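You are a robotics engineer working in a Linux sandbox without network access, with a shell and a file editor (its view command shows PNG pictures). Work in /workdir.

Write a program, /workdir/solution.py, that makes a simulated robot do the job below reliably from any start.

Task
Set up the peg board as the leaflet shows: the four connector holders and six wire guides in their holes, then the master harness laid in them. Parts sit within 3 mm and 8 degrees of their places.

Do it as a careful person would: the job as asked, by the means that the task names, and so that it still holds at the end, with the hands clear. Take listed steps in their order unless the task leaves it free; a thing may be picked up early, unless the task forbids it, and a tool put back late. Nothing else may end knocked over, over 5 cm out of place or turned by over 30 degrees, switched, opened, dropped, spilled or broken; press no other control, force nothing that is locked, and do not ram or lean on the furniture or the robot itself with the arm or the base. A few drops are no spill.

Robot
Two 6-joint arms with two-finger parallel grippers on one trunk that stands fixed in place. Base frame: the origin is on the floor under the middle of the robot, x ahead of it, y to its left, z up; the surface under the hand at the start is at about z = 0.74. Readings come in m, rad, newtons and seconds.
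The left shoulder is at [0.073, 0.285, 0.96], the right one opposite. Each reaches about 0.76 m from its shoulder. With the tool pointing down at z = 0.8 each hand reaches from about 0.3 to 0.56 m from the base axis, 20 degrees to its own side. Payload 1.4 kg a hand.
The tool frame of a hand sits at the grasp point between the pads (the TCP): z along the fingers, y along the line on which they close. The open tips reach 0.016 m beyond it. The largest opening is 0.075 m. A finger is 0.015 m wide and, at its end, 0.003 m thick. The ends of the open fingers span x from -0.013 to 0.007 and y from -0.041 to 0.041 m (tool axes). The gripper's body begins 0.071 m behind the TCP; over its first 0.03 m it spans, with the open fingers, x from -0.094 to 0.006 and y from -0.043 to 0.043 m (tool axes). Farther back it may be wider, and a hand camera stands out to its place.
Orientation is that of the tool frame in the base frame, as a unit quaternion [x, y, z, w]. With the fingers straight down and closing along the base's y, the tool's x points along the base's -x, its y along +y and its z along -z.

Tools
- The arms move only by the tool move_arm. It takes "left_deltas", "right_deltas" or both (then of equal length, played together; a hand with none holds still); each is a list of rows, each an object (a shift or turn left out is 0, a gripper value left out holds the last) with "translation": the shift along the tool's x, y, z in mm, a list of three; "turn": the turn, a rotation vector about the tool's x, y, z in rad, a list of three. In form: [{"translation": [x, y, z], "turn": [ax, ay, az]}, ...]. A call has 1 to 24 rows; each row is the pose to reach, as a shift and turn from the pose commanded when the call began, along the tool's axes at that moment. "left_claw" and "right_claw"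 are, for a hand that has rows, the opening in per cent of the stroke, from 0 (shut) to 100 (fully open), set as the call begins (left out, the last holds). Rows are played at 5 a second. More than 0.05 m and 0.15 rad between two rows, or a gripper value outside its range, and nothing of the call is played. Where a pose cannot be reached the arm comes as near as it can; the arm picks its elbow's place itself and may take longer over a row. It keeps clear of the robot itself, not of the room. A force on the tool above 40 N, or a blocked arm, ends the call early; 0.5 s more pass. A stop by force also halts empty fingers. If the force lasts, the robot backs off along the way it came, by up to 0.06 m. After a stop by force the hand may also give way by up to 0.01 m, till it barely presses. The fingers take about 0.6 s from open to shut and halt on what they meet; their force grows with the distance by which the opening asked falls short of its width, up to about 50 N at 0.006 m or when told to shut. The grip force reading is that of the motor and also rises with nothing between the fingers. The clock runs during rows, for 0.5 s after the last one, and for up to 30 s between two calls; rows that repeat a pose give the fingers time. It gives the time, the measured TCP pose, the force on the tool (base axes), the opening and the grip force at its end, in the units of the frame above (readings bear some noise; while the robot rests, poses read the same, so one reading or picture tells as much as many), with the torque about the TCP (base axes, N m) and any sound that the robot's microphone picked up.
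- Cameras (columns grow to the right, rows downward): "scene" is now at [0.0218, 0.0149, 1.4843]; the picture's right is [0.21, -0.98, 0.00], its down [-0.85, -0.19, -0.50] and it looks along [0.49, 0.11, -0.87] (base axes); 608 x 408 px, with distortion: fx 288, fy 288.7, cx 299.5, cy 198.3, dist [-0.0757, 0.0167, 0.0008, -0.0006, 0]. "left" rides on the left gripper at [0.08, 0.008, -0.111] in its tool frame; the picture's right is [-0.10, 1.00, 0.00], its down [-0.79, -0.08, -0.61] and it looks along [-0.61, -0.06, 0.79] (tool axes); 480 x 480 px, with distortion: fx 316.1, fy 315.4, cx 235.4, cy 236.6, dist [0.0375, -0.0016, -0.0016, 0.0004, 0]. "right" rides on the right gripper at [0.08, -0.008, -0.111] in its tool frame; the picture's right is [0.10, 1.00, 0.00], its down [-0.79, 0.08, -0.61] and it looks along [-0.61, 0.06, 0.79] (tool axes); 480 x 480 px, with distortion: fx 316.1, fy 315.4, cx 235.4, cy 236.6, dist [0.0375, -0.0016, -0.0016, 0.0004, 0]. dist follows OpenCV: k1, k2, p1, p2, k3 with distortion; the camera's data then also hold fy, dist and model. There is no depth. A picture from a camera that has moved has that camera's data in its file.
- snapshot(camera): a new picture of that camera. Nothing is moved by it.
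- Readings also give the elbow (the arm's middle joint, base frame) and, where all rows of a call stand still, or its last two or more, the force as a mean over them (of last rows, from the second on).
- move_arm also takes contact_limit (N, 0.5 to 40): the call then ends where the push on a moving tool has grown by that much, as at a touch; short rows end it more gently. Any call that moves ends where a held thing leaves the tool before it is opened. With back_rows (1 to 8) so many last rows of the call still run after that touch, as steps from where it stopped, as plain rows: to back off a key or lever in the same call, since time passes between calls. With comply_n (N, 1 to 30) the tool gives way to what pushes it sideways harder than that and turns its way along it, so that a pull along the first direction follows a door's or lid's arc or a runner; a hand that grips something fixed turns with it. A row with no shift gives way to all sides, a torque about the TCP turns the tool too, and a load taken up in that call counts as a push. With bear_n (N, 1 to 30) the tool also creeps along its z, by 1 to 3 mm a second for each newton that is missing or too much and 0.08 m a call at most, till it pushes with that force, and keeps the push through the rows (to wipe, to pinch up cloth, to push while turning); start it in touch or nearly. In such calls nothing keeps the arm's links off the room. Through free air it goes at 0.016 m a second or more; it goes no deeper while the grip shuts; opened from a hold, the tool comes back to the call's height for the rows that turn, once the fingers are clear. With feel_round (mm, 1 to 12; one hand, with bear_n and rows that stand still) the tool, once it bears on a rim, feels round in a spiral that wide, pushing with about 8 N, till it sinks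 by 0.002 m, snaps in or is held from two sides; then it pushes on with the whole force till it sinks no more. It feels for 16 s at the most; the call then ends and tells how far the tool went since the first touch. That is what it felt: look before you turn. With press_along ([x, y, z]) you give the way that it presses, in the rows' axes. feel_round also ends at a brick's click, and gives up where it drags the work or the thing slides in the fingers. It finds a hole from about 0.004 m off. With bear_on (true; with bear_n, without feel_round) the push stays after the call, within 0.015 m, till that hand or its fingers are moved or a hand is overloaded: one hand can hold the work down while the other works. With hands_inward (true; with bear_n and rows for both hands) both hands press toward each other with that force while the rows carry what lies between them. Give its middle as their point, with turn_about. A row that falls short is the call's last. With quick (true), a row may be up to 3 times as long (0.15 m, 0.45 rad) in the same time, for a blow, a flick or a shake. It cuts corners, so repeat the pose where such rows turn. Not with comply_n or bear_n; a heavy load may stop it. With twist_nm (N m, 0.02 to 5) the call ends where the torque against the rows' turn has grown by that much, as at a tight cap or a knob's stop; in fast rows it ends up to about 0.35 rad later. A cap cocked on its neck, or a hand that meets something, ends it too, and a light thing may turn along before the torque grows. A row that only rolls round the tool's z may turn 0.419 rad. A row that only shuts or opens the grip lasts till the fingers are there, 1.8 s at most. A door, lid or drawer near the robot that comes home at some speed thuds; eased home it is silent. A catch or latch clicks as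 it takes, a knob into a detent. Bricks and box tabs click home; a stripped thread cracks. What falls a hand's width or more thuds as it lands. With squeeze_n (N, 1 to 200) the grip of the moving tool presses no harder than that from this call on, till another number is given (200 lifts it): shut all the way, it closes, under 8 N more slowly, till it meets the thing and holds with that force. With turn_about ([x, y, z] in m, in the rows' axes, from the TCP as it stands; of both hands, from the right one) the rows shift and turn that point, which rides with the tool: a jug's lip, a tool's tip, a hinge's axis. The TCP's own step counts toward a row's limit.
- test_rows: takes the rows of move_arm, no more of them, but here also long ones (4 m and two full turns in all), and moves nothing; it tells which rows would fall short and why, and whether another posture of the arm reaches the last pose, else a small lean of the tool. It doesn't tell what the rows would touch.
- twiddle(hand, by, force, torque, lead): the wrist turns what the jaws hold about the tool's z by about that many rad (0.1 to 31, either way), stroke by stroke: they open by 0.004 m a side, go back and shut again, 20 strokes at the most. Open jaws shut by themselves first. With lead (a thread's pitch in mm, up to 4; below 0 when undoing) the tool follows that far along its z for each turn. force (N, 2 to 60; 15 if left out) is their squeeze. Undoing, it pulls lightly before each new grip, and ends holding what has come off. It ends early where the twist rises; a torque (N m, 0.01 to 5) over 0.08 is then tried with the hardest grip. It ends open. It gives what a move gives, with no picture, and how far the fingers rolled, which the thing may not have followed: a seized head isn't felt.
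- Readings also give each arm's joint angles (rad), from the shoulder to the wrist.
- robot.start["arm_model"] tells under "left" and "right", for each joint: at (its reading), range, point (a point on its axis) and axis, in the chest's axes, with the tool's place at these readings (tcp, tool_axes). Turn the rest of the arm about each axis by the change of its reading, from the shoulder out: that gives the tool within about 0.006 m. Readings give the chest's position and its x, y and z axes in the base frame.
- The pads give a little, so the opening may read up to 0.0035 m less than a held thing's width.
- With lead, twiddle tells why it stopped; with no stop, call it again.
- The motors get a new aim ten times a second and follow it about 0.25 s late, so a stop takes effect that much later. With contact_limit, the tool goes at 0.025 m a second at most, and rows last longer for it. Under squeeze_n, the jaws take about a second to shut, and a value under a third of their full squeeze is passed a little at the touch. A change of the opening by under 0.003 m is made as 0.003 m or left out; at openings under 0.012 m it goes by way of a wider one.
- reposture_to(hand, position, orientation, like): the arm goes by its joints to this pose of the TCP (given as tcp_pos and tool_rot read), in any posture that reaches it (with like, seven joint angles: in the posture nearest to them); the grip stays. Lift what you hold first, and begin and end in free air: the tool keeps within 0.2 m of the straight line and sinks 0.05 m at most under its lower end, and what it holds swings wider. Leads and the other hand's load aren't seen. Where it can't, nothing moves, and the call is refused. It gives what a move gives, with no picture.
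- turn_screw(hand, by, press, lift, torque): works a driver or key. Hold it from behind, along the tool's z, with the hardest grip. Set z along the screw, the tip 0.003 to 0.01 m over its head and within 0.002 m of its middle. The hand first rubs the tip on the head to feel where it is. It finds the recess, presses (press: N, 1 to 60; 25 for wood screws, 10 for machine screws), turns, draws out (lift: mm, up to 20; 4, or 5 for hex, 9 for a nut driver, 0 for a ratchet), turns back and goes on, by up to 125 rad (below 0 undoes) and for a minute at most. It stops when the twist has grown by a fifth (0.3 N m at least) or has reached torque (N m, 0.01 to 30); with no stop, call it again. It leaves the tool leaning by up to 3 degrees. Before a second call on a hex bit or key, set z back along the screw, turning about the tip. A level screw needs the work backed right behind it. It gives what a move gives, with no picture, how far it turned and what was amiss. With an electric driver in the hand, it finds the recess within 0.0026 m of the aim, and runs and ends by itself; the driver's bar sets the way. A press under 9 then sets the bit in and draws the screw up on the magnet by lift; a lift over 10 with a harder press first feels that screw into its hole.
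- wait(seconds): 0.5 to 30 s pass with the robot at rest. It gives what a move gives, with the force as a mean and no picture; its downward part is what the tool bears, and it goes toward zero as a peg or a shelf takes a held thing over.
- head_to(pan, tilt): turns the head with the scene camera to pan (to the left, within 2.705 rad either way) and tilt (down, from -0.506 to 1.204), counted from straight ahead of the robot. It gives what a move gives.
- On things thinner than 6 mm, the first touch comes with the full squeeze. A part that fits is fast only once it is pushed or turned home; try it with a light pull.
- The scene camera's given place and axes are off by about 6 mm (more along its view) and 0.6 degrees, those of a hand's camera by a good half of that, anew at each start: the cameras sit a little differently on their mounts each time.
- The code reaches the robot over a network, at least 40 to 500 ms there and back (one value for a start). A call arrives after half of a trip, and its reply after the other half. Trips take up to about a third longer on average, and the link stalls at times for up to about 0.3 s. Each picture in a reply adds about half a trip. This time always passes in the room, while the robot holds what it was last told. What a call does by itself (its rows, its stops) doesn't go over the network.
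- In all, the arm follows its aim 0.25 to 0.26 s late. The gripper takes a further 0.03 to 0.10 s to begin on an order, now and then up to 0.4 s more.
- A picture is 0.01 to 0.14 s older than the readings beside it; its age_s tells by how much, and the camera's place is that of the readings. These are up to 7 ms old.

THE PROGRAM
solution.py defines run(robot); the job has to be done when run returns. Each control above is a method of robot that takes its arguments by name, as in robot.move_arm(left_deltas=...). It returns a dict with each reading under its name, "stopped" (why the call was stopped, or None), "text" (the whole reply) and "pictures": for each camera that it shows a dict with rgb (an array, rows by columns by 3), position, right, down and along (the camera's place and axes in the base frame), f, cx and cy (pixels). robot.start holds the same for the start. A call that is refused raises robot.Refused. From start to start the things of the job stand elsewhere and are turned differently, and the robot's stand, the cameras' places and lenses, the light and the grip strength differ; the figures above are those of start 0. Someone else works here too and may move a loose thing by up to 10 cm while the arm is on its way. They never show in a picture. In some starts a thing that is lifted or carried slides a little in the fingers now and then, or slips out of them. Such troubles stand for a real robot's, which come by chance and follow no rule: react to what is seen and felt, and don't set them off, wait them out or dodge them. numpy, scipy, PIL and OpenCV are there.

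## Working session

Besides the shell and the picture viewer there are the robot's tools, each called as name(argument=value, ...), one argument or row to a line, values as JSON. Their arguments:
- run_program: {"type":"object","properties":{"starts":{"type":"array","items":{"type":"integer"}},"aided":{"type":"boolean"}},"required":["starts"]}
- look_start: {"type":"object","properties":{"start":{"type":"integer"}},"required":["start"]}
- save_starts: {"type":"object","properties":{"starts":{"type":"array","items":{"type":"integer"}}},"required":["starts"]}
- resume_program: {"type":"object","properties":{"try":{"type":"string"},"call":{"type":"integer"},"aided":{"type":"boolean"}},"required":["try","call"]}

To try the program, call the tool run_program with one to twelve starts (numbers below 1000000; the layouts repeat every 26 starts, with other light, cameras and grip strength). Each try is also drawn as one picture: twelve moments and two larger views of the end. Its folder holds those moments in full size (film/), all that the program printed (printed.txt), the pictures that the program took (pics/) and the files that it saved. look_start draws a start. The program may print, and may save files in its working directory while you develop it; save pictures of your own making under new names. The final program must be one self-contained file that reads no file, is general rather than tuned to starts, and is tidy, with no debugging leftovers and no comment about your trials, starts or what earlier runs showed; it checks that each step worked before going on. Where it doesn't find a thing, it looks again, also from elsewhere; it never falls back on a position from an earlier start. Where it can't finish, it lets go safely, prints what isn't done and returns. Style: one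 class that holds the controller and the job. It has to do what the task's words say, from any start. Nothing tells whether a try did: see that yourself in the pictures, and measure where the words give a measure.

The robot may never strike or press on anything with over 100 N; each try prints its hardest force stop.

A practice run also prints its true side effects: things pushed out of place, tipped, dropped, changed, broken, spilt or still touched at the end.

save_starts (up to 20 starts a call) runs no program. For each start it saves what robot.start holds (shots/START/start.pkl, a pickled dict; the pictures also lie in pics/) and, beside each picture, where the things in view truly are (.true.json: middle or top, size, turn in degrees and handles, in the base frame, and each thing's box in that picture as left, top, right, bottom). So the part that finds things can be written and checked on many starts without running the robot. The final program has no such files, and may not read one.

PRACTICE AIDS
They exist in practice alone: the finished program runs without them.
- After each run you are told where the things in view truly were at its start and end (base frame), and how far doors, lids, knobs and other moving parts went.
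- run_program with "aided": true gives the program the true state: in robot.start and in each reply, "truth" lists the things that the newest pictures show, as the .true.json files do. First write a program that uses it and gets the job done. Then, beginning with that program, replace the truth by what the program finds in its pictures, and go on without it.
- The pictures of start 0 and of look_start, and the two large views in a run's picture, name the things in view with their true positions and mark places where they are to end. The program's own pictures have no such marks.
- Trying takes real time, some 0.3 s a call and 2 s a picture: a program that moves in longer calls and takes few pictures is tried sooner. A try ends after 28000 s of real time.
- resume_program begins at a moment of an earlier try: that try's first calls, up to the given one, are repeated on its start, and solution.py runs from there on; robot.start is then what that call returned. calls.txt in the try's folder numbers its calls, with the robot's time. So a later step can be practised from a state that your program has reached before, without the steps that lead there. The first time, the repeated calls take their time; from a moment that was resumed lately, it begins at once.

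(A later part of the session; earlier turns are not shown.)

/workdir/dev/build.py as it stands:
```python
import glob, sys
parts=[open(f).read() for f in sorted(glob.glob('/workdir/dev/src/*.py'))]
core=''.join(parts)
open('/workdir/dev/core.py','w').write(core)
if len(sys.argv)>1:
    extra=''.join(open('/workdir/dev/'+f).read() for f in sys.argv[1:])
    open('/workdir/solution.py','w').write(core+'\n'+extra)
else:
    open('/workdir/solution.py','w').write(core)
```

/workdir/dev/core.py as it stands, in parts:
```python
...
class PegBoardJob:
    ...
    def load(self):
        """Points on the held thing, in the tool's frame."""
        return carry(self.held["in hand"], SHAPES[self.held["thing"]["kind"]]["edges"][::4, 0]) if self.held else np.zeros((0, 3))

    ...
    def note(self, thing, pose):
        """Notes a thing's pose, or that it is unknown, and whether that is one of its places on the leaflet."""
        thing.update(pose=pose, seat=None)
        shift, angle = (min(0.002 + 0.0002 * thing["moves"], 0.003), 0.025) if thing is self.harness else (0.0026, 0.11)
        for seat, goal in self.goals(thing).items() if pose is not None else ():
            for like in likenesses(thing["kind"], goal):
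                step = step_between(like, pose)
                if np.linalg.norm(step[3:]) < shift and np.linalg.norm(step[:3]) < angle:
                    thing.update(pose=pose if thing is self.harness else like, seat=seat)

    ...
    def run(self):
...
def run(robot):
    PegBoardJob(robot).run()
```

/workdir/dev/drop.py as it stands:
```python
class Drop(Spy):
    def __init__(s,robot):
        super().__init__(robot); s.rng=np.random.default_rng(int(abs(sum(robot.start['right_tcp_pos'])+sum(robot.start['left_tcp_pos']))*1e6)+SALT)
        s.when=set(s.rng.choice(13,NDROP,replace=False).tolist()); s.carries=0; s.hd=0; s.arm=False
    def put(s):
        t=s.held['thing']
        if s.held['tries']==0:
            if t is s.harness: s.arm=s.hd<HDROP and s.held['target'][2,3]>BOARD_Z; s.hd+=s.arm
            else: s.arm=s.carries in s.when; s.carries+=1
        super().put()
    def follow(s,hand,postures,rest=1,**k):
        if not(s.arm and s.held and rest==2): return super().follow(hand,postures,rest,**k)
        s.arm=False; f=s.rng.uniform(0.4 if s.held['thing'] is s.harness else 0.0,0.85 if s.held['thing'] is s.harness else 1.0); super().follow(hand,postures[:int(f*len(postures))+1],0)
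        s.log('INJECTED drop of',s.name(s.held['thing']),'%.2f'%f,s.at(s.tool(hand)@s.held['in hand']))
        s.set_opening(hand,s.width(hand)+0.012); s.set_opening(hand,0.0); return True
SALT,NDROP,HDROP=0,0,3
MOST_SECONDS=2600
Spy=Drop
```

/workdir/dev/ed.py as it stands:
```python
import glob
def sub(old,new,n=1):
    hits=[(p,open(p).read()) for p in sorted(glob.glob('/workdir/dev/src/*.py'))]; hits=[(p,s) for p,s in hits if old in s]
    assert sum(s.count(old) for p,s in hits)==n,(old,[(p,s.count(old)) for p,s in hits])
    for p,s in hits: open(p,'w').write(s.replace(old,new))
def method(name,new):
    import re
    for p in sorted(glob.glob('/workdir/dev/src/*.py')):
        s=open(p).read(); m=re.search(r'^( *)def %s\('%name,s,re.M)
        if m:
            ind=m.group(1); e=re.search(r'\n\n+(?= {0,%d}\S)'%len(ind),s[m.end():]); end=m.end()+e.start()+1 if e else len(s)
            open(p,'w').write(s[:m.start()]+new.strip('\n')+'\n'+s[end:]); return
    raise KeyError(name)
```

```bash
cd /workdir/dev; export OMP_NUM_THREADS=1 OPENBLAS_NUM_THREADS=1
for d in ../runs/019_* ../runs/021_*; do grep -A9 " lay (0,0,14\| lay (-0,-0,14\| lay (0,-0,14\| lay (-0,0,14" $d/log.txt | grep -E "pushed|note master|hold" | sed -E 's/^\[[0-9 ]*\] +//; s/pushed .*(\[[-0-9., ]*\], \[[-0-9., ]*\])\] \[.*/P \1/; s/hold v[0-9]+ [01] w[0-9.]+ ([0-9.]+) .*TRUE err (\[[^]]*\]).*/H \1 \2/; s/note master10 (\([^)]*\)) seat ([A-Za-z0-9]+) TRUE err (\[[^]]*\]).*/N \1 \2 \3/' | tr '\n' ' ' | sed "s/ H /\n   H /g; s/^/$(basename $d | sed s/_start/_/) /"; echo; done | cut -c1-170
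```

```text
019_12 H 0.48 [0.5, 0.5, -1.5] P [0.2, 0.1, -0.6], [0.1, -1.3, 3.2] N (1,-2,13 t0 y-90) 10 [0.7, 0.2, -2.0] 
019_13 H 0.44 [0.6, 0.2, -1.7] P [-2.4, 3.0, -3.5], [0.7, 0.8, 2.8] N (1,1,13 t0 y-89) 10 [0.3, -0.4, -2.1] 
019_14 H 0.43 [0.1, 0.2, -0.5] P [-1.2, 1.3, -2.9], [0.7, 0.8, 3.5] N (2,2,13 t0 y-90) None [0.6, 0.2, -2.5]
   H 0.34 [0.1, -0.1, -2.5]
   H 0.39 [-0.5, -1.3, -2.5] P [0.5, -1.0, 1.1], [-0.6, -0.3, 1.2] N (0,0,13 t1 y-90) 10 [0.8, 0.4, -2.4] 
019_15 H 0.51 [0.5, 0.8, -0.5] P [-0.0, -0.5, -0.5], [-0.4, 0.3, 3.3] N (-1,-0,13 t0 y-90) 10 [-0.2, -0.3, -1.9] 
019_16 H 0.52 [0.3, 0.8, -0.8] P [0.0, 0.8, -1.7], [-0.6, -1.6, 3.6] N (1,-1,13 t0 y-90) 10 [0.1, 0.1, -1.9] 
019_17 H 0.43 [0.1, -2.8, -11.9] P [1.0, -0.1, 0.7], [1.8, -3.1, 5.8] N (0,2,12 t1 y-90) None [0.9, -0.1, -3.1]
   H 0.41 [0.0, -0.7, -3.8]
   H 0.45 [0.0, -0.8, -3.6] P [0.7, -0.8, 1.7], [0.4, -0.5, 1.2] N (1,-0,13 t0 y-91) 10 [1.2, -0.0, -2.3] 
019_18 H 0.64 [0.2, 0.1, -1.6] P [0.7, -1.0, -0.1], [-0.2, -1.0, 2.0] N (-0,-2,13 t0 y-90) None [0.1, -0.3, -2.1]
   H 0.83 [0.4, -0.1, -1.7]
   H 0.84 [0.2, -0.5, -2.2] P [-0.6, -0.5, -0.5], [0.6, -0.0, 2.0] N (0,0,13 t0 y-90) 10 [-0.0, 0.3, -1.9] 
019_19 H 0.66 [-0.1, 0.2, -1.7] P [-0.5, -0.7, -0.5], [0.3, -1.0, 1.8] N (0,-1,13 t0 y-90) 10 [-0.0, -0.2, -1.9] 
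019_2 H 0.71 [-0.1, -0.2, -1.4] P [-0.6, 0.5, 0.4], [-0.9, 0.7, 1.9] N (-1,1,13 t0 y-90) 10 [-0.6, -0.1, -1.7] 
019_26 H 0.57 [0.0, -1.3, -5.4] P [-0.6, 0.5, -0.3], [0.9, -1.0, 3.9] N (1,0,13 t0 y-90) 10 [0.3, 0.4, -1.8] 
019_6 H 0.48 [0.6, 1.3, 0.3] P [-0.0, -0.1, 0.5], [1.7, 0.1, 3.7] N (4,2,12 t0 y-90) None [2.1, 0.6, -2.9]
   H 0.46 [-0.0, -0.3, -1.9]
   H 0.48 [-0.3, 0.5, -0.8] P [0.4, -0.4, -0.1], [-0.2, 0.2, 2.3] N (1,-1,12 t1 y-91) 10 [1.6, 0.3, -3.1] 
019_9 H 0.52 [0.3, 0.8, -1.4] P [0.9, 0.1, 4.0], [0.1, 0.5, 2.5] N (0,0,13 t0 y-90) 10 [-0.0, 0.5, -1.9] 

021_32 H 0.6 [0.8, 0.3, 1.6] P [-0.4, -0.1, 0.4], [1.1, 0.8, 4.4] N (2,1,14 t0 y-90) 10 [0.2, 0.3, 0.4] 


021_39 H 0.82 [-0.2, -0.2, 1.1] P [0.5, -0.7, -0.5], [0.5, -0.5, 3.6] N (1,-1,14 t0 y-90) 10 [0.3, 0.0, 0.4] 
021_41 H 0.65 [0.2, 0.4, -0.0] P [-0.3, 0.7, -0.6], [0.6, 0.6, 3.2] N (1,-0,14 t0 y-90) 10 [1.0, -0.2, -0.3] 
021_42 H 0.78 [-0.3, -0.4, 1.4] P [0.2, 0.3, 0.6], [-0.8, -1.3, 2.6] N (-0,-3,14 t0 y-90) 10 [0.4, 0.5, 0.4] 
021_44 H 0.68 [0.6, -1.0, 0.2]
   H 0.66 [0.8, -0.4, -0.3]
   H 0.65 [0.4, -0.5, -0.3]
   H 0.78 [-0.7, -0.3, -0.2]
   H 0.65 [0.3, -0.2, 0.1]
   H 0.78 [-0.2, -0.2, -0.8]
   H 0.78 [0.3, 0.5, 0.8]
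   H 0.6 [0.1, 0.4, 1.0] P [-1.1, 0.5, -1.1], [-0.4, 0.5, 3.1] N (-2,0,14 t0 y-90) 10 [-0.1, 0.3, 0.4] 

021_52 H 0.9 [-0.3, 0.4, 0.8] P [-0.6, 0.4, -0.5], [-0.1, 0.2, 3.9] N (-1,-1,14 t0 y-90) 10 [-0.3, -0.5, 0.2] 
```

```bash
cd /workdir/dev; grep -n -A60 "cannot reach there" ../runs/021_start44/log.txt | cut -c1-170 | head -50; grep -n -B12 "cannot reach there" ../runs/021_start44/log.txt | cut -c1-170
```

```text
218:[626 1234] TROUBLE RuntimeError('the left arm cannot reach there')
219-[626 1234] STOCK
220-[631 1244]  note red1 False seat None 
221-[631 1244]  note orange6 False seat None 
222-[638 1261] survey 1 spots, views 184 - 186 cpu 61
223-[638 1261]  identify red1 [21.1, -161.0] share 0.74 lead 0.23 (0,-150,0 t0 y90) TRUE err [0.0, -0.0, 0.1] tilt 0/0 yaw 90/90
224-[645 1277] survey 1 spots, views 187 - 189 cpu 62
225-[645 1277]  identify red1 [21.1, -161.0] share 0.77 lead 0.23 (0,-150,0 t0 y90) TRUE err [0.1, -0.1, 0.3] tilt 0/0 yaw 90/90
226-[645 1277]  note red1 (0,-150,0 t0 y90) seat 1 TRUE err [0.1, -0.1, 0.3] tilt 0/0 yaw 90/90
227-[692 1378] survey 55 spots, views 190 - 211 cpu 65
228-[692 1378]  identify orange6 [56.4, 60.5] share 0.61 lead 0.63 (51,50,0 t0 y1) TRUE err [0.4, 0.4, 0.4] tilt 0/2 yaw 1/-179
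229-[692 1378]  note orange6 (51,50,0 t0 y1) seat 8 TRUE err [0.4, 0.4, 0.4] tilt 0/2 yaw 1/-179
230-[692 1378] stock done; missing [] True True
231-[711 1420] survey 4 spots, views 212 - 219 cpu 67
232-[711 1420]  note master10 (41,29,20 t13 y-79) seat None TRUE err [-0.2, 0.8, 0.3] tilt 13/13 yaw -79/-79
233-[711 1420] TROUBLE RuntimeError('no way was found for the master harness')
234-[711 1420] STOCK
235-[716 1434]  note orange6 False seat None 
236-[767 1539] survey 55 spots, views 221 - 244 cpu 72
237-[767 1539]  identify orange6 [57.5, 60.1] share 0.63 lead 0.69 (52,50,0 t0 y1) TRUE err [0.5, 0.4, 0.4] tilt 0/2 yaw 1/-179
238-[767 1539]  note orange6 (52,50,0 t0 y1) seat 8 TRUE err [0.5, 0.4, 0.4] tilt 0/2 yaw 1/-179
239-[767 1539] stock done; missing [] True True
240-[785 1580] survey 4 spots, views 245 - 252 cpu 74
241-[785 1580]  note master10 (41,29,20 t13 y-79) seat None TRUE err [-0.2, 0.9, 0.3] tilt 13/13 yaw -79/-79
242-[785 1580] TAKE master10 (41,29,20 t13 y-79) left g92 w11 lean 35>38 to (0,308,-21 t0 y-0) cpu 79
243-[785 1580]   SKEW [0. 0. 0.] cost 5.1 -0.0007
244-[791 1602]   confirm v253 1 [0.82] moved [-0.1, -0.1, 0.0] 0.2 deg TRUE err [-0.2, 0.7, 0.4] tilt 13/13 yaw -79/-79
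245-[794 1606]   confirm v254 1 [0.78] moved [0.1, -0.3, -0.2] 0.3 deg TRUE err [-0.2, 0.5, 0.2] tilt 13/13 yaw -79/-79
246-[800 1618]   grip w10.2 glides [[-0.4, 2.4, -3.1], [4.3, -0.3, 3.7], [1.7, 1.3, 0.1], [0.8, 1.7, -2.4]]
247-[802 1621]   hold v255 1 w10.2 0.76 False chg [0.7, -0.1, 0.7] [-0.2, -0.3, 0.5] TRUE err [0.5, -0.7, 0.7] tilt 14/14 yaw -79/-79
248-[805 1625]   hold v256 1 w10.0 0.68 0.67 chg [-0.0, 0.1, 0.1] [-0.2, 0.1, -0.1] TRUE err [0.8, -1.0, 0.3] tilt 2/2 yaw -89/-89
249-[808 1632]   hold v257 0 w10.0 0.76 False chg [0.2, -0.1, -0.4] [0.1, 0.1, -0.1] TRUE err [-0.3, -1.0, -0.8] tilt 2/2 yaw -0/0
250-[811 1639]   hold v258 1 w10.0 0.67 0.66 chg [-0.2, 0.0, 0.4] [-0.1, 0.0, -0.0] TRUE err [-0.1, -0.7, 0.4] tilt 2/2 yaw -89/-89
251-[811 1639]  lay (0,0,14 t0 y-90)
252-[813 1642]   hold v259 1 w10.0 0.68 0.67 chg [-0.1, 0.0, 0.0] [-0.0, 0.0, 0.0] TRUE err [0.6, -1.0, 0.2] tilt 1/1 yaw -89/-90
253-[821 1656]   hold v260 1 w10.0 0.66 0.66 chg [0.0, 0.0, -0.0] [0.0, 0.0, -0.1] TRUE err [0.8, -0.4, -0.3] tilt 1/1 yaw -90/-90
254-[829 1670]   hold v261 1 w10.0 0.65 0.65 chg [-0.0, 0.1, 0.0] [0.0, 0.1, -0.1] TRUE err [0.4, -0.5, -0.3] tilt 1/1 yaw -90/-90
255-[834 1680] TROUBLE RuntimeError('the harness does not go down into its place')
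256-[838 1689]   hold v262 0 w10.0 0.78 False chg [0.2, -0.1, -0.4] [0.2, 0.1, -0.0] TRUE err [-0.7, -0.3, -0.2] tilt 1/1 yaw -1/-1
257-[841 1696]   hold v263 1 w10.0 0.65 0.64 chg [-0.2, 0.1, 0.5] [-0.2, -0.0, -0.0] TRUE err [0.3, -0.2, 0.1] tilt 0/0 yaw -89/-90
258-[844 1703]   hold v264 0 w10.0 0.78 False chg [0.2, -0.1, -0.5] [0.2, 0.1, 0.0] TRUE err [-0.2, -0.2, -0.8] tilt 1/1 yaw -1/-1
259-[844 1703]  lay (0,308,-21 t0 y-0)
260-[846 1706]   hold v265 0 w10.0 0.78 False chg [0.1, -0.0, -0.2] [0.0, 0.0, 0.0] TRUE err [0.3, 0.5, 0.8] tilt 1/1 yaw -0/0
261-[850 1714]   pushed [[-1.9, 0.0, -0.2], [-0.8, -0.4, 0.1], [0.4, -0.7, 0.8], [-1.1, 0.3, 4.2]] [-5.5, 2.3, 13.2]
262-[854 1722] STOCK
263-[858 1730] stock done; missing [] True True
264-[869 1753] survey 4 spots, views 267 - 271 cpu 88
265-[869 1753]  note master10 (-2,309,-20 t0 y-0) seat None TRUE err [-0.6, 0.9, 0.6] tilt 0/0 yaw -0/0
266-[869 1753] TAKE master10 (-2,309,-20 t0 y-0) left g310 w11 lean 30>30 to (0,0,14 t0 y-90) cpu 90
267-[872 1759]   confirm v272 0 [0.71] moved [0.2, -0.3, 0.2] 0.1 deg TRUE err [-0.4, 0.6, 0.8] tilt 0/0 yaw -0/0
206-[598 1156]  identify orange6 [62.3, 53.6] share 0.00 lead 0.00 False 
207-[598 1156]  identify orange6 [54.7, 96.9] share 0.00 lead 0.00 False 
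208-[598 1156]  identify orange6 [97.6, 0.7] share 0.00 lead 0.00 False 
209-[598 1156]  identify orange6 [82.4, 101.4] share 0.00 lead 0.00 False 
210-[598 1156]  identify orange6 [74.0, 24.9] share 0.54 lead 0.69 (51,50,1 t0 y0) TRUE err [0.3, -0.0, 0.6] tilt 0/2 yaw 0/-179
211-[598 1156]  note orange6 (51,50,1 t0 y0) seat 8 TRUE err [0.3, -0.0, 0.6] tilt 0/2 yaw 0/-179
212-[598 1156] stock done; missing [] True True
213-[619 1210] survey 4 spots, views 174 - 181 cpu 55
214-[619 1210]  note master10 (41,29,20 t13 y-79) seat None TRUE err [-0.1, 0.8, 0.3] tilt 13/13 yaw -79/-79
215-[619 1210] TAKE master10 (41,29,20 t13 y-79) left g92 w11 lean 35>38 to (0,308,-21 t0 y-0) cpu 60
216-[619 1210]   SKEW [0. 0. 0.] cost 5.0 -0.0007
217-[625 1231]   confirm v182 1 [0.82] moved [-0.1, 0.0, 0.2] 0.1 deg TRUE err [-0.2, 0.8, 0.5] tilt 13/13 yaw -79/-79
218:[626 1234] TROUBLE RuntimeError('the left arm cannot reach there')
```

```bash
cd /workdir/dev; export OMP_NUM_THREADS=1 OPENBLAS_NUM_THREADS=1
python3 - <<'E'
from ed import *
sub('''        shift, angle = (min(0.002 + 0.0002 * thing["moves"], 0.003), 0.025) if thing is self.harness else (0.0026, 0.11)
''','''        shift, angle = (np.interp(thing["moves"], (5, 9), (0.0018, 0.003)), 0.025) if thing is self.harness else (0.0026, 0.11)
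''')
E
python3 build.py; awk 'length>130 {print FILENAME":"FNR": "length}' src/*.py | wc -l; awk 'length>120 {print FILENAME":"FNR": "length}' src/*.py | wc -l;  awk 'length>130 {print FNR": "$0}' core.py
```

```text
35
91
382:              *(box((x - 0.006, x + 0.006), (y - 0.006, y + 0.006), (0.0, 0.005)) for x in (-0.122, 0.122) for y in (-0.172, 0.172)),
411:         rows += [[x, y, z, 0.0005 + 0.03 * (0.016 - z)] for y, xs in ((thick, line), (0.0, line if z > -0.015 else line[[0, -1]])) for x in xs]
418:                         + [[x, 0.0, -0.125, 0.018] for x in (0.0, 0.03, 0.06)] + [[0.087, y, -0.119, 0.021] for y in (-0.008, 0.008)])
442:     return np.minimum(clearance(carry(arm_chain(hand, q)[0], centres[keep]), radii[keep], TRUNK), clearance(wrist[..., :2, :], radius, TRUNK))
512:                planes * [1, -1, 1, 1] @ invert(tool @ frame([0, side * width / 2, 0])) for planes in FINGER_PLANES for side in (1, -1)]
581:     keep = in_sight(view, points + 0.002 * towards + 0.001 * across, screens) & in_sight(view, points + 0.004 * towards - 0.001 * across, screens)
691:         poses = frame(place, about(2, (axis - 1) * np.pi / 2 + flip) @ DOWN @ about(1, lean)) @ frame((depth - FINGER[0, 0])[:, None] * EZ)
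692:         inner, outer = (np.array([inside(SHAPES[kind], carry(poses, pad + side * (width / 2 + reach) * EY)).sum(1) for side in (1, -1)])
708:                           + [(1, (0.003, y, 0.021), 0.004, 0.9) for y in (-0.015, 0.015)] + [(0, (-0.018, 0, 0.021), 0.004, 0.9)], (0.005, 0.011), 4e-5),
709:     "harness": grasp_table("harness", [(1, (x, 0, CABLE_HEIGHT), 2 * CABLE_RADIUS, 9 * abs(x - 0.017)) for x in (-0.076, -0.023, 0.02, 0.027, 0.076)],
896:         return np.min([clearance(carry(tools, centres), radii, blocks), clearance(carry(tools, self.load()), 0.002, blocks + TRUNK),
905:             routes.append([start, *self.joints_for(hand, shifted(self.tool_at(hand, np.array([start, goal])), rise * EZ), rounds=1), goal])
959:             goals = np.array([shifted(tool, min(0.04, 0.7 * rise) * (EZ if self.held else way_out(tool))), shifted(tool, rise * EZ)])
1165:         postures, tools = self.vantages(hand, self.viewpoint(hand, targets[:, None], distance, azimuth, elevation, roll=roll), 0.019)
1213:         return blocks + [block(corners, pose) for corners, pose in ((LEAFLET, self.leaflet), (STAND, self.stand)) if pose is not None]
1222:         planes += [block_planes(*block(corners, pose)) for corners, pose in ((LEAFLET, self.leaflet), (STAND, self.stand)) if pose is not None]
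1224:             if part is not but and part["pose"] is not None and np.linalg.norm(part["pose"][:3, 3] - near) < (0.3 if but is self.harness else 0.11):
1257:         inner, outer = (np.array([[0.0, *(np.array(at) + depth * np.array(way))] for at, way in rim]) for depth in (0.006, -0.008))
1262:             scores = sum(sign * match(view, "paper", pixels_of(view, carry(poses, points))).mean(1) for sign, points in ((1, inner), (-1, outer)))
1263:             best, score = trials[scores > scores.max() - 0.02].mean(0) if counts[0] < 10 else trials[scores.argmax()], scores.max()
1313:         poses, scores = list(self.board @ HARNESS_SEAT @ nudge(steps)), list(2 - np.linalg.norm(steps * [0, 0, 2, 15, 15, 0], axis=1))
1329:         azimuth, elevation, distance = box(np.radians(np.arange(0, 360, 30) + self.random.uniform(0, 30)), np.radians([32, 52, 74]), (0.19, 0.26)).T
1391:             fitted, share, turned = fit_outline([(shape, part["colour"])], start, views, screens, frame(centre), spread, (5, 3, 2, 2))
1463:         fits = [self.refit(self.harness, pose, views, frame(pose[:3, 3]), (0.1, 0.1, 0.1, 0.01, 0.01, 0.01), (16, 12, 9, 7, 5, 3, 2, 2))
1465:         fits = [(pose, share) for pose, share in fits if share > 0.4 and clearance(carry(pose, CABLE_LINE), 0.002, self.fixtures()[:2]) > 0]
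1474:         if stand is not None and self.stand is not None and np.abs(carry(stand, STAND).mean(0) - self.stand[:3, 3])[:2].max() < 0.004:
1478:             if part["pose"] is not None and coverage(SHAPES[part["kind"]], part["colour"], part["pose"], [scene], self.screens()) < -0.2:
1497:         return {seat: self.seat_pose(seat) for seat, (colour, _, _) in enumerate(LAYOUT) if colour == thing["colour"] and seat not in taken}
1541:             low, high = (self.joints_for(hand, shifted(tools[keep], rise * EZ), rounds=1) for rise in (0.0, FREE_HEIGHT - lowest(kind, pose)))
1543:             free = np.min([trunk_gap(hand, low), trunk_gap(hand, high), clearance(*arm_spheres(hand, low), blocks)], 0) > 0.007 - 0.003 * slack
1593:                 cost, hand, grasp = min((total.min(), hand, total.argmin()) for hand in HANDS for total in [hold[hand][0] + release[hand][0]])
1660:         pose, share = self.refit(thing, start, [view], tool, (0.01, 0.025 * scale, 0.01 * scale, 0.001, 0.0004, 0.001), (5, 3, 2, 2))
1663:             fits = [self.refit(thing, shifted(tool @ frame(rotation=about(1, pitch)) @ held["in hand"], drop * fall), [view], tool,
1677:         choices = [likenesses(kind, held["target"]), self.vacant(thing, list(self.goals(thing).values()), blocks, 0.001)] if held["tries"] <= 3 else []
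1896:         while len(setbacks) < MOST_SETBACKS and self.state["clock"] < MOST_SECONDS and any(thing["seat"] is None for thing in self.things):
```

```bash
cd /workdir/dev; cat rp.py; awk 'length>120 && length<=130 {print FNR": "$0}' core.py; which black autopep8 yapf 2>/dev/null
```

```text
import sys, pickle
exec(open('/workdir/dev/core.py').read()+open('/workdir/dev/spy.py').read())
from dv import montage
class End(Exception): pass
class Replay:
    class Refused(Exception): pass
    def __init__(s,run,stop=10**9):
        s.dir=f'/workdir/runs/{run}/'; s.f=open(s.dir+'tape.pkl','rb'); s.start=pickle.load(s.f); s.n=0; s.stop=stop
    def __getattr__(s,name):
        def f(**kw):
            s.n+=1
            if s.n>s.stop: raise End('stop')
            try: n,k,r=pickle.load(s.f)
            except EOFError: raise End('eof')
            if n!=name: raise End('diverged at %d: %s vs %s'%(s.n,name,n))
            if isinstance(r,str): raise s.Refused(r)
            for p in r['pictures'].values(): p['rgb']=cv2.imread(s.dir+'v/%04d.png'%p['rgb'])[:,:,::-1].copy()
            return r
        return f
def replay(run,stop=10**9,cls=None):
    s=(cls or Spy)(Replay(run,stop),'/tmp/replay.txt')
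    try: s.run()
    except End as e: print('replay ends:',e); s.tb=sys.exc_info()[2]
    return s
def overlay(kind,T,v,S=3,half=42,shape=None):
    shape=shape or SHAPES[kind]; c=np.round(pixels_of(v,carry(T,[shape['middle']]))[0]) if half<200 else np.array([240,240])
    im=cv2.resize(cv2.getRectSubPix(v['rgb'],(2*half+1,)*2,tuple(map(float,c))),None,fx=S,fy=S,interpolation=cv2.INTER_CUBIC)
    im=(255*(im/255.)**0.8).astype(np.uint8)
    P,_=visible_edges(shape,carry(invert(T),v['pose'][None,:3,3])[0],False); P=carry(T,P); P=P[in_sight(v,P,[])]
    for p in pixels_of(v,P): cv2.circle(im,tuple(np.round(((p-c+half+.5)*S-.5)*8).astype(int)),3,(255,255,255),-1,cv2.LINE_AA,3)
    return im
if __name__=='__main__': replay(sys.argv[1])
210:     true_q = q + zero + sag * joint_loads(*arm_chain(hand, q)) + play * drive + ratio * (q - [0, 0.4, 1.6, 0.9, 1.57, 0])
355: PEG = np.vstack([box((-0.005, 0.005), (-0.005, 0.005), (0.001, -0.0115)), box((-0.003, 0.003), (-0.003, 0.003), (-PEG_LENGTH,))])
360: HOLDER = solid([PEG, bevelled((-0.02, 0.016), (-0.017, 0.017), (0, BODY)), SIDE_WALL, SIDE_WALL * [1, -1, 1], BACK_WALL])
393: TRUNK = [block(box((-0.2, 0.162), (-0.44, 0.44), (0.78, 0.875))), block(box((-0.07, 0.075), (-0.075, 0.075), (0.8, 1.5))),
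400: FINGER_PLANES = [face_planes(np.array([[x, y, z] for z, back, thick in rows for x in (back, FINGER_FRONT) for y in (0, thick)]))
426:     return np.concatenate([finger, finger * [1, -1, 1], palm], -2), np.r_[np.tile(FINGER_SPHERES[:, 3], 2), HAND_SPHERES[:, 3]]
434:     return np.stack([centre, motor] + [knuckle + share * (elbow - knuckle) for share in (0.0, 0.25, 0.5, 0.75)], -2), 0.052
536:                               for tilt in (0, 23, 46, 68, 90, 115, 140, 180) for spin in range(spins if tilt % 180 else 1)])
561:         evidence = np.where(in_sight(view, patch, screens), np.where(other > 0, np.maximum(evidence, -0.3), evidence), 0.0)
563:         windows = np.lib.stride_tricks.sliding_window_view(evidence.astype(np.float32).reshape(len(span), -1), (size, size))
565:         cells = np.clip(local[:, :2] * (distance / cell / (distance + local[:, 2:])) + size / 2, 0, size - 1).astype(np.int32)
569:         shift = np.clip(np.round(local[:, :2] * distance / cell / (distance + local[:, 2:])).astype(int) + reach, 0, 2 * reach)
637:         turned = [dict(view, pose=view["pose"] @ frame(rotation=turn(flaw * [1, 1, 0]))) for view, flaw in zip(views, flaws)]
642:     """Moves the harness from start till its connectors lie on the nearest sight lines; gives its pose and the gaps left.
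644:     A sighting is a connector's middle on the harness, a camera's place, and the places where that sees the connector's colour.
667:             shade = np.log(sample(view["rgb"], pixels[:, None] + np.array([-1.3, 1.3])[:, None] * normals[:, None]).sum(2) + 30.0)
674:     points, matches = carry(pose, np.vstack([piece.mean(0) + 0.7 * (piece - piece.mean(0)) for piece in shape["pieces"]])), []
696:         table.append((poses[good], np.full(good.sum(), width), cost + np.maximum(1.15 - area[good] / (3.5 * least), 0) ** 2))
701:     "guide": grasp_table("guide", [(1, (x, 0, z), 0.028, 0.0) for x in (-0.004, 0, 0.004) for z in (0.008, 0.015, 0.023, 0.031)]
705:     "holder": grasp_table("holder", [(1, (x, 0, z), 0.034, 0.0) for x in (-0.011, -0.002, 0.007) for z in (0.007, 0.014, 0.021)]
783:         kinds = [("guide" if colour == "orange" else "holder", colour) for colour, _, _ in LAYOUT] + [("harness", "master")]
784:         self.things = [{"kind": kind, "colour": colour, "pose": None, "seat": None, "rough": False, "moves": 0, "failed": []}
874:         dense = np.vstack([np.linspace(a, b, 20, endpoint=False) for a, b in zip(corners, corners[1:])] + [corners[-1:]])
890:         return carry(self.held["in hand"], SHAPES[self.held["thing"]["kind"]]["edges"][::4, 0]) if self.held else np.zeros((0, 3))
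985:             view.update(q=q, drive=self.drive[camera].copy(), width=self.width(camera), tool=tool, pose=tool @ self.mount[camera])
987:                 view["holes"] = view["holes"][in_sight(view, carry(view["pose"], 0.3 * sight_lines(view, view["holes"])), [], 0)]
1072:             self.fixes[camera].append((view["q"], view["drive"], fit["pose"], np.linalg.cholesky(np.linalg.inv(noise)).T))
1077:         q, drive, poses, weights = (np.array(column) for column in zip(*self.fixes[hand][:10], *self.fixes[hand][10:][-60:]))
1126:                 rotation = about(2, (np.arctan2(edge[1], edge[0]) + quarter * np.pi / 2 + np.pi / 2) % np.pi - np.pi / 2)
1151:                 pose, count = self.match_lattice(points_at_height(view, view["holes"], BOARD_Z), HOLE_GRID, PITCH, 0.007)
1180:         along = np.stack([np.cos(azimuth) * np.cos(elevation), np.sin(azimuth) * np.cos(elevation), -np.sin(elevation)], -1)
1236:             outside = (np.abs(box(span, span, (0.0,)) @ about(2, yaw))[:, :2] - STAND[-1, :2]).max(1).reshape(len(span), -1)
1318:                     for height, spread, handicap in ((BENCH_Z, FLAT_SPREAD, 0.0), (BOARD_Z + BODY, PROPPED_SPREAD, 0.5)):
1337:             seen = np.reshape([self.would_see(hand, tool, probes, screens) for tool in tools], (-1, len(spots), 4)).all(2)
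1359:         """Finds this part near a spot; gives its pose, the share of its outline that fits, and its lead over other sides."""
1366:         poses, scores = match_silhouettes(kind, colour, np.vstack([attitudes[:24:2], attitudes[24::7]]), spot, 11, views, screens)
1375:             fits.append(fit_outline([(SHAPES[kind], colour)], start, views, screens, frame(centre), FREE_SPREAD, (9, 7, 5, 3, 2)))
1411:         shift, angle = (np.interp(thing["moves"], (5, 9), (0.0018, 0.003)), 0.025) if thing is self.harness else (0.0026, 0.11)
1457:         views = self.survey((spots + start[:3, 3]) / 2 if on_holders else spots, 1.5 if tilt(start) < 0.01 else 2.2, HANDS[::-1])
1519:         """Those of these poses, and of their likenesses, at which the thing has room beside the other things and above it."""
1530:         keep = np.flatnonzero(wanted & (tools[:, 2, 2] < 0.1 * slack - 0.4) & (np.abs(tools[:, 2, 1]) < 0.6 + 0.1 * slack))
1546:             rooms = np.array([np.min([finger_room(gap, rise) for rise in (0.0, 0.008, 0.02, 0.04)], 0) for gap in FINGER_GAPS])
1556:         return np.stack([self.grasp_costs(hand, thing["kind"], thing["pose"], skewed(grasps, skew), blocks, wanted, slack)
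1563:             costs = [cost + self.grasp_costs(hand, kind, pose, GRASPS[kind], blocks, wanted[hand])[0] for cost, pose in stops]
1569:         """The cost and the first move, as hand, grasp and target, of the cheapest way to a goal in so many moves at most."""
1585:                     best = total[grasp], firsts[hold[hand][1][grasp]] if firsts else (hand, grasp, goals[finish[hand][1][grasp]])
1606:         """Looks whether a thing is where it is thought to be; gives its pose, and that pose as the arm has to take it."""
1645:         self.held = {"thing": thing, "hand": hand, "in hand": nudge(error) @ invert(grip), "askew": np.linalg.norm(skew),
1652:         """Looks how the held thing sits between the fingers; gives its pose in the tool's frame as the arm reckons it."""
1676:         grasps = {"pose": invert(held["in hand"])[None], "width": np.array([self.width(hand) + PAD_GIVE]), "cost": np.zeros(1)}
1767:             miss, level = (mouth - point - fall * (mouth - point)[2])[:2], (slopes - np.outer(slopes[:, 2], fall))[:, :2]
1770:             pair = max(([3, 4], [2, 4], [3, 0], [2, 0]), key=lambda joints: min(np.linalg.svd(level[joints])[1][-1], 0.1))
1829:         """The next move in the leaflet's order: holders, guides, harness. A part that is in the way is put aside first."""
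1836:             others = [thing for thing in ready if thing["kind"] != kind and lowest(thing["kind"], thing["pose"]) < BENCH_Z + 0.004
1855:         rough = [thing for thing in (self.things if seated else self.parts) if thing["rough"] and thing["pose"] is not None]
1911:         print("Not in place: " + self.describe(undone) if undone else "The peg board is set up and the harness is laid in.")
```

```bash
cd /workdir/dev; export OMP_NUM_THREADS=1 OPENBLAS_NUM_THREADS=1; rm -rf src_old6; cp -r src src_old6; cp core.py core_pre_tidy.py
cat > eq.py <<'E'
"""Replays tapes open loop with a given core; saves the calls made, for comparing versions."""
import sys, pickle, io, contextlib
from multiprocessing import Pool
corefile,out=sys.argv[1:3]
exec(open(corefile).read()+open('/workdir/dev/spy.py').read()+open('/workdir/dev/drop.py').read())
class End(BaseException): pass
class Replay:
    class Refused(Exception): pass
    def __init__(s,run):
        s.src=f'/workdir/runs/{run}/'; s.dir='/tmp/eq_'+run+'/'; os.makedirs(s.dir+'v',exist_ok=True); s.f=open(s.src+'tape.pkl','rb'); s.start=pickle.load(s.f); s.calls=[]
    def __getattr__(s,name):
        def f(**kw):
            try: n,k,r=pickle.load(s.f)
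            except EOFError: raise End('eof')
            if n!=name: raise End('diverged: %s vs %s'%(name,n))
            s.calls.append((name,kw))
            if isinstance(r,str): raise s.Refused(r)
            for p in r['pictures'].values(): p['rgb']=cv2.imread(s.src+'v/%04d.png'%p['rgb'])[:,:,::-1].copy()
            return r
        return f
class D(Drop):
    def __init__(s,robot):
        o=Drop.__mro__[1].__init__; Drop.__mro__[1].__init__.__defaults__=(robot.dir+'log.txt',); super().__init__(robot)
def go(run):
    r=Replay(run); s=D(r); end='done'
    with contextlib.redirect_stdout(io.StringIO()):
        try: s.run()
        except End as e: end=str(e)
    print(run,len(r.calls),end); return r.calls
with Pool(2) as P: res=P.map(go,['021_start44','021_start38','021_start52','021_start39'],1)
pickle.dump(res,open(out,'wb'))
E
time python3 eq.py core_pre_tidy.py /tmp/eq_old.pkl
```

```text
021_start38 791 eof
021_start52 847 done
021_start44 947 done
021_start39 748 done
real	2m33.218s
user	4m43.796s
sys	0m3.746s
```

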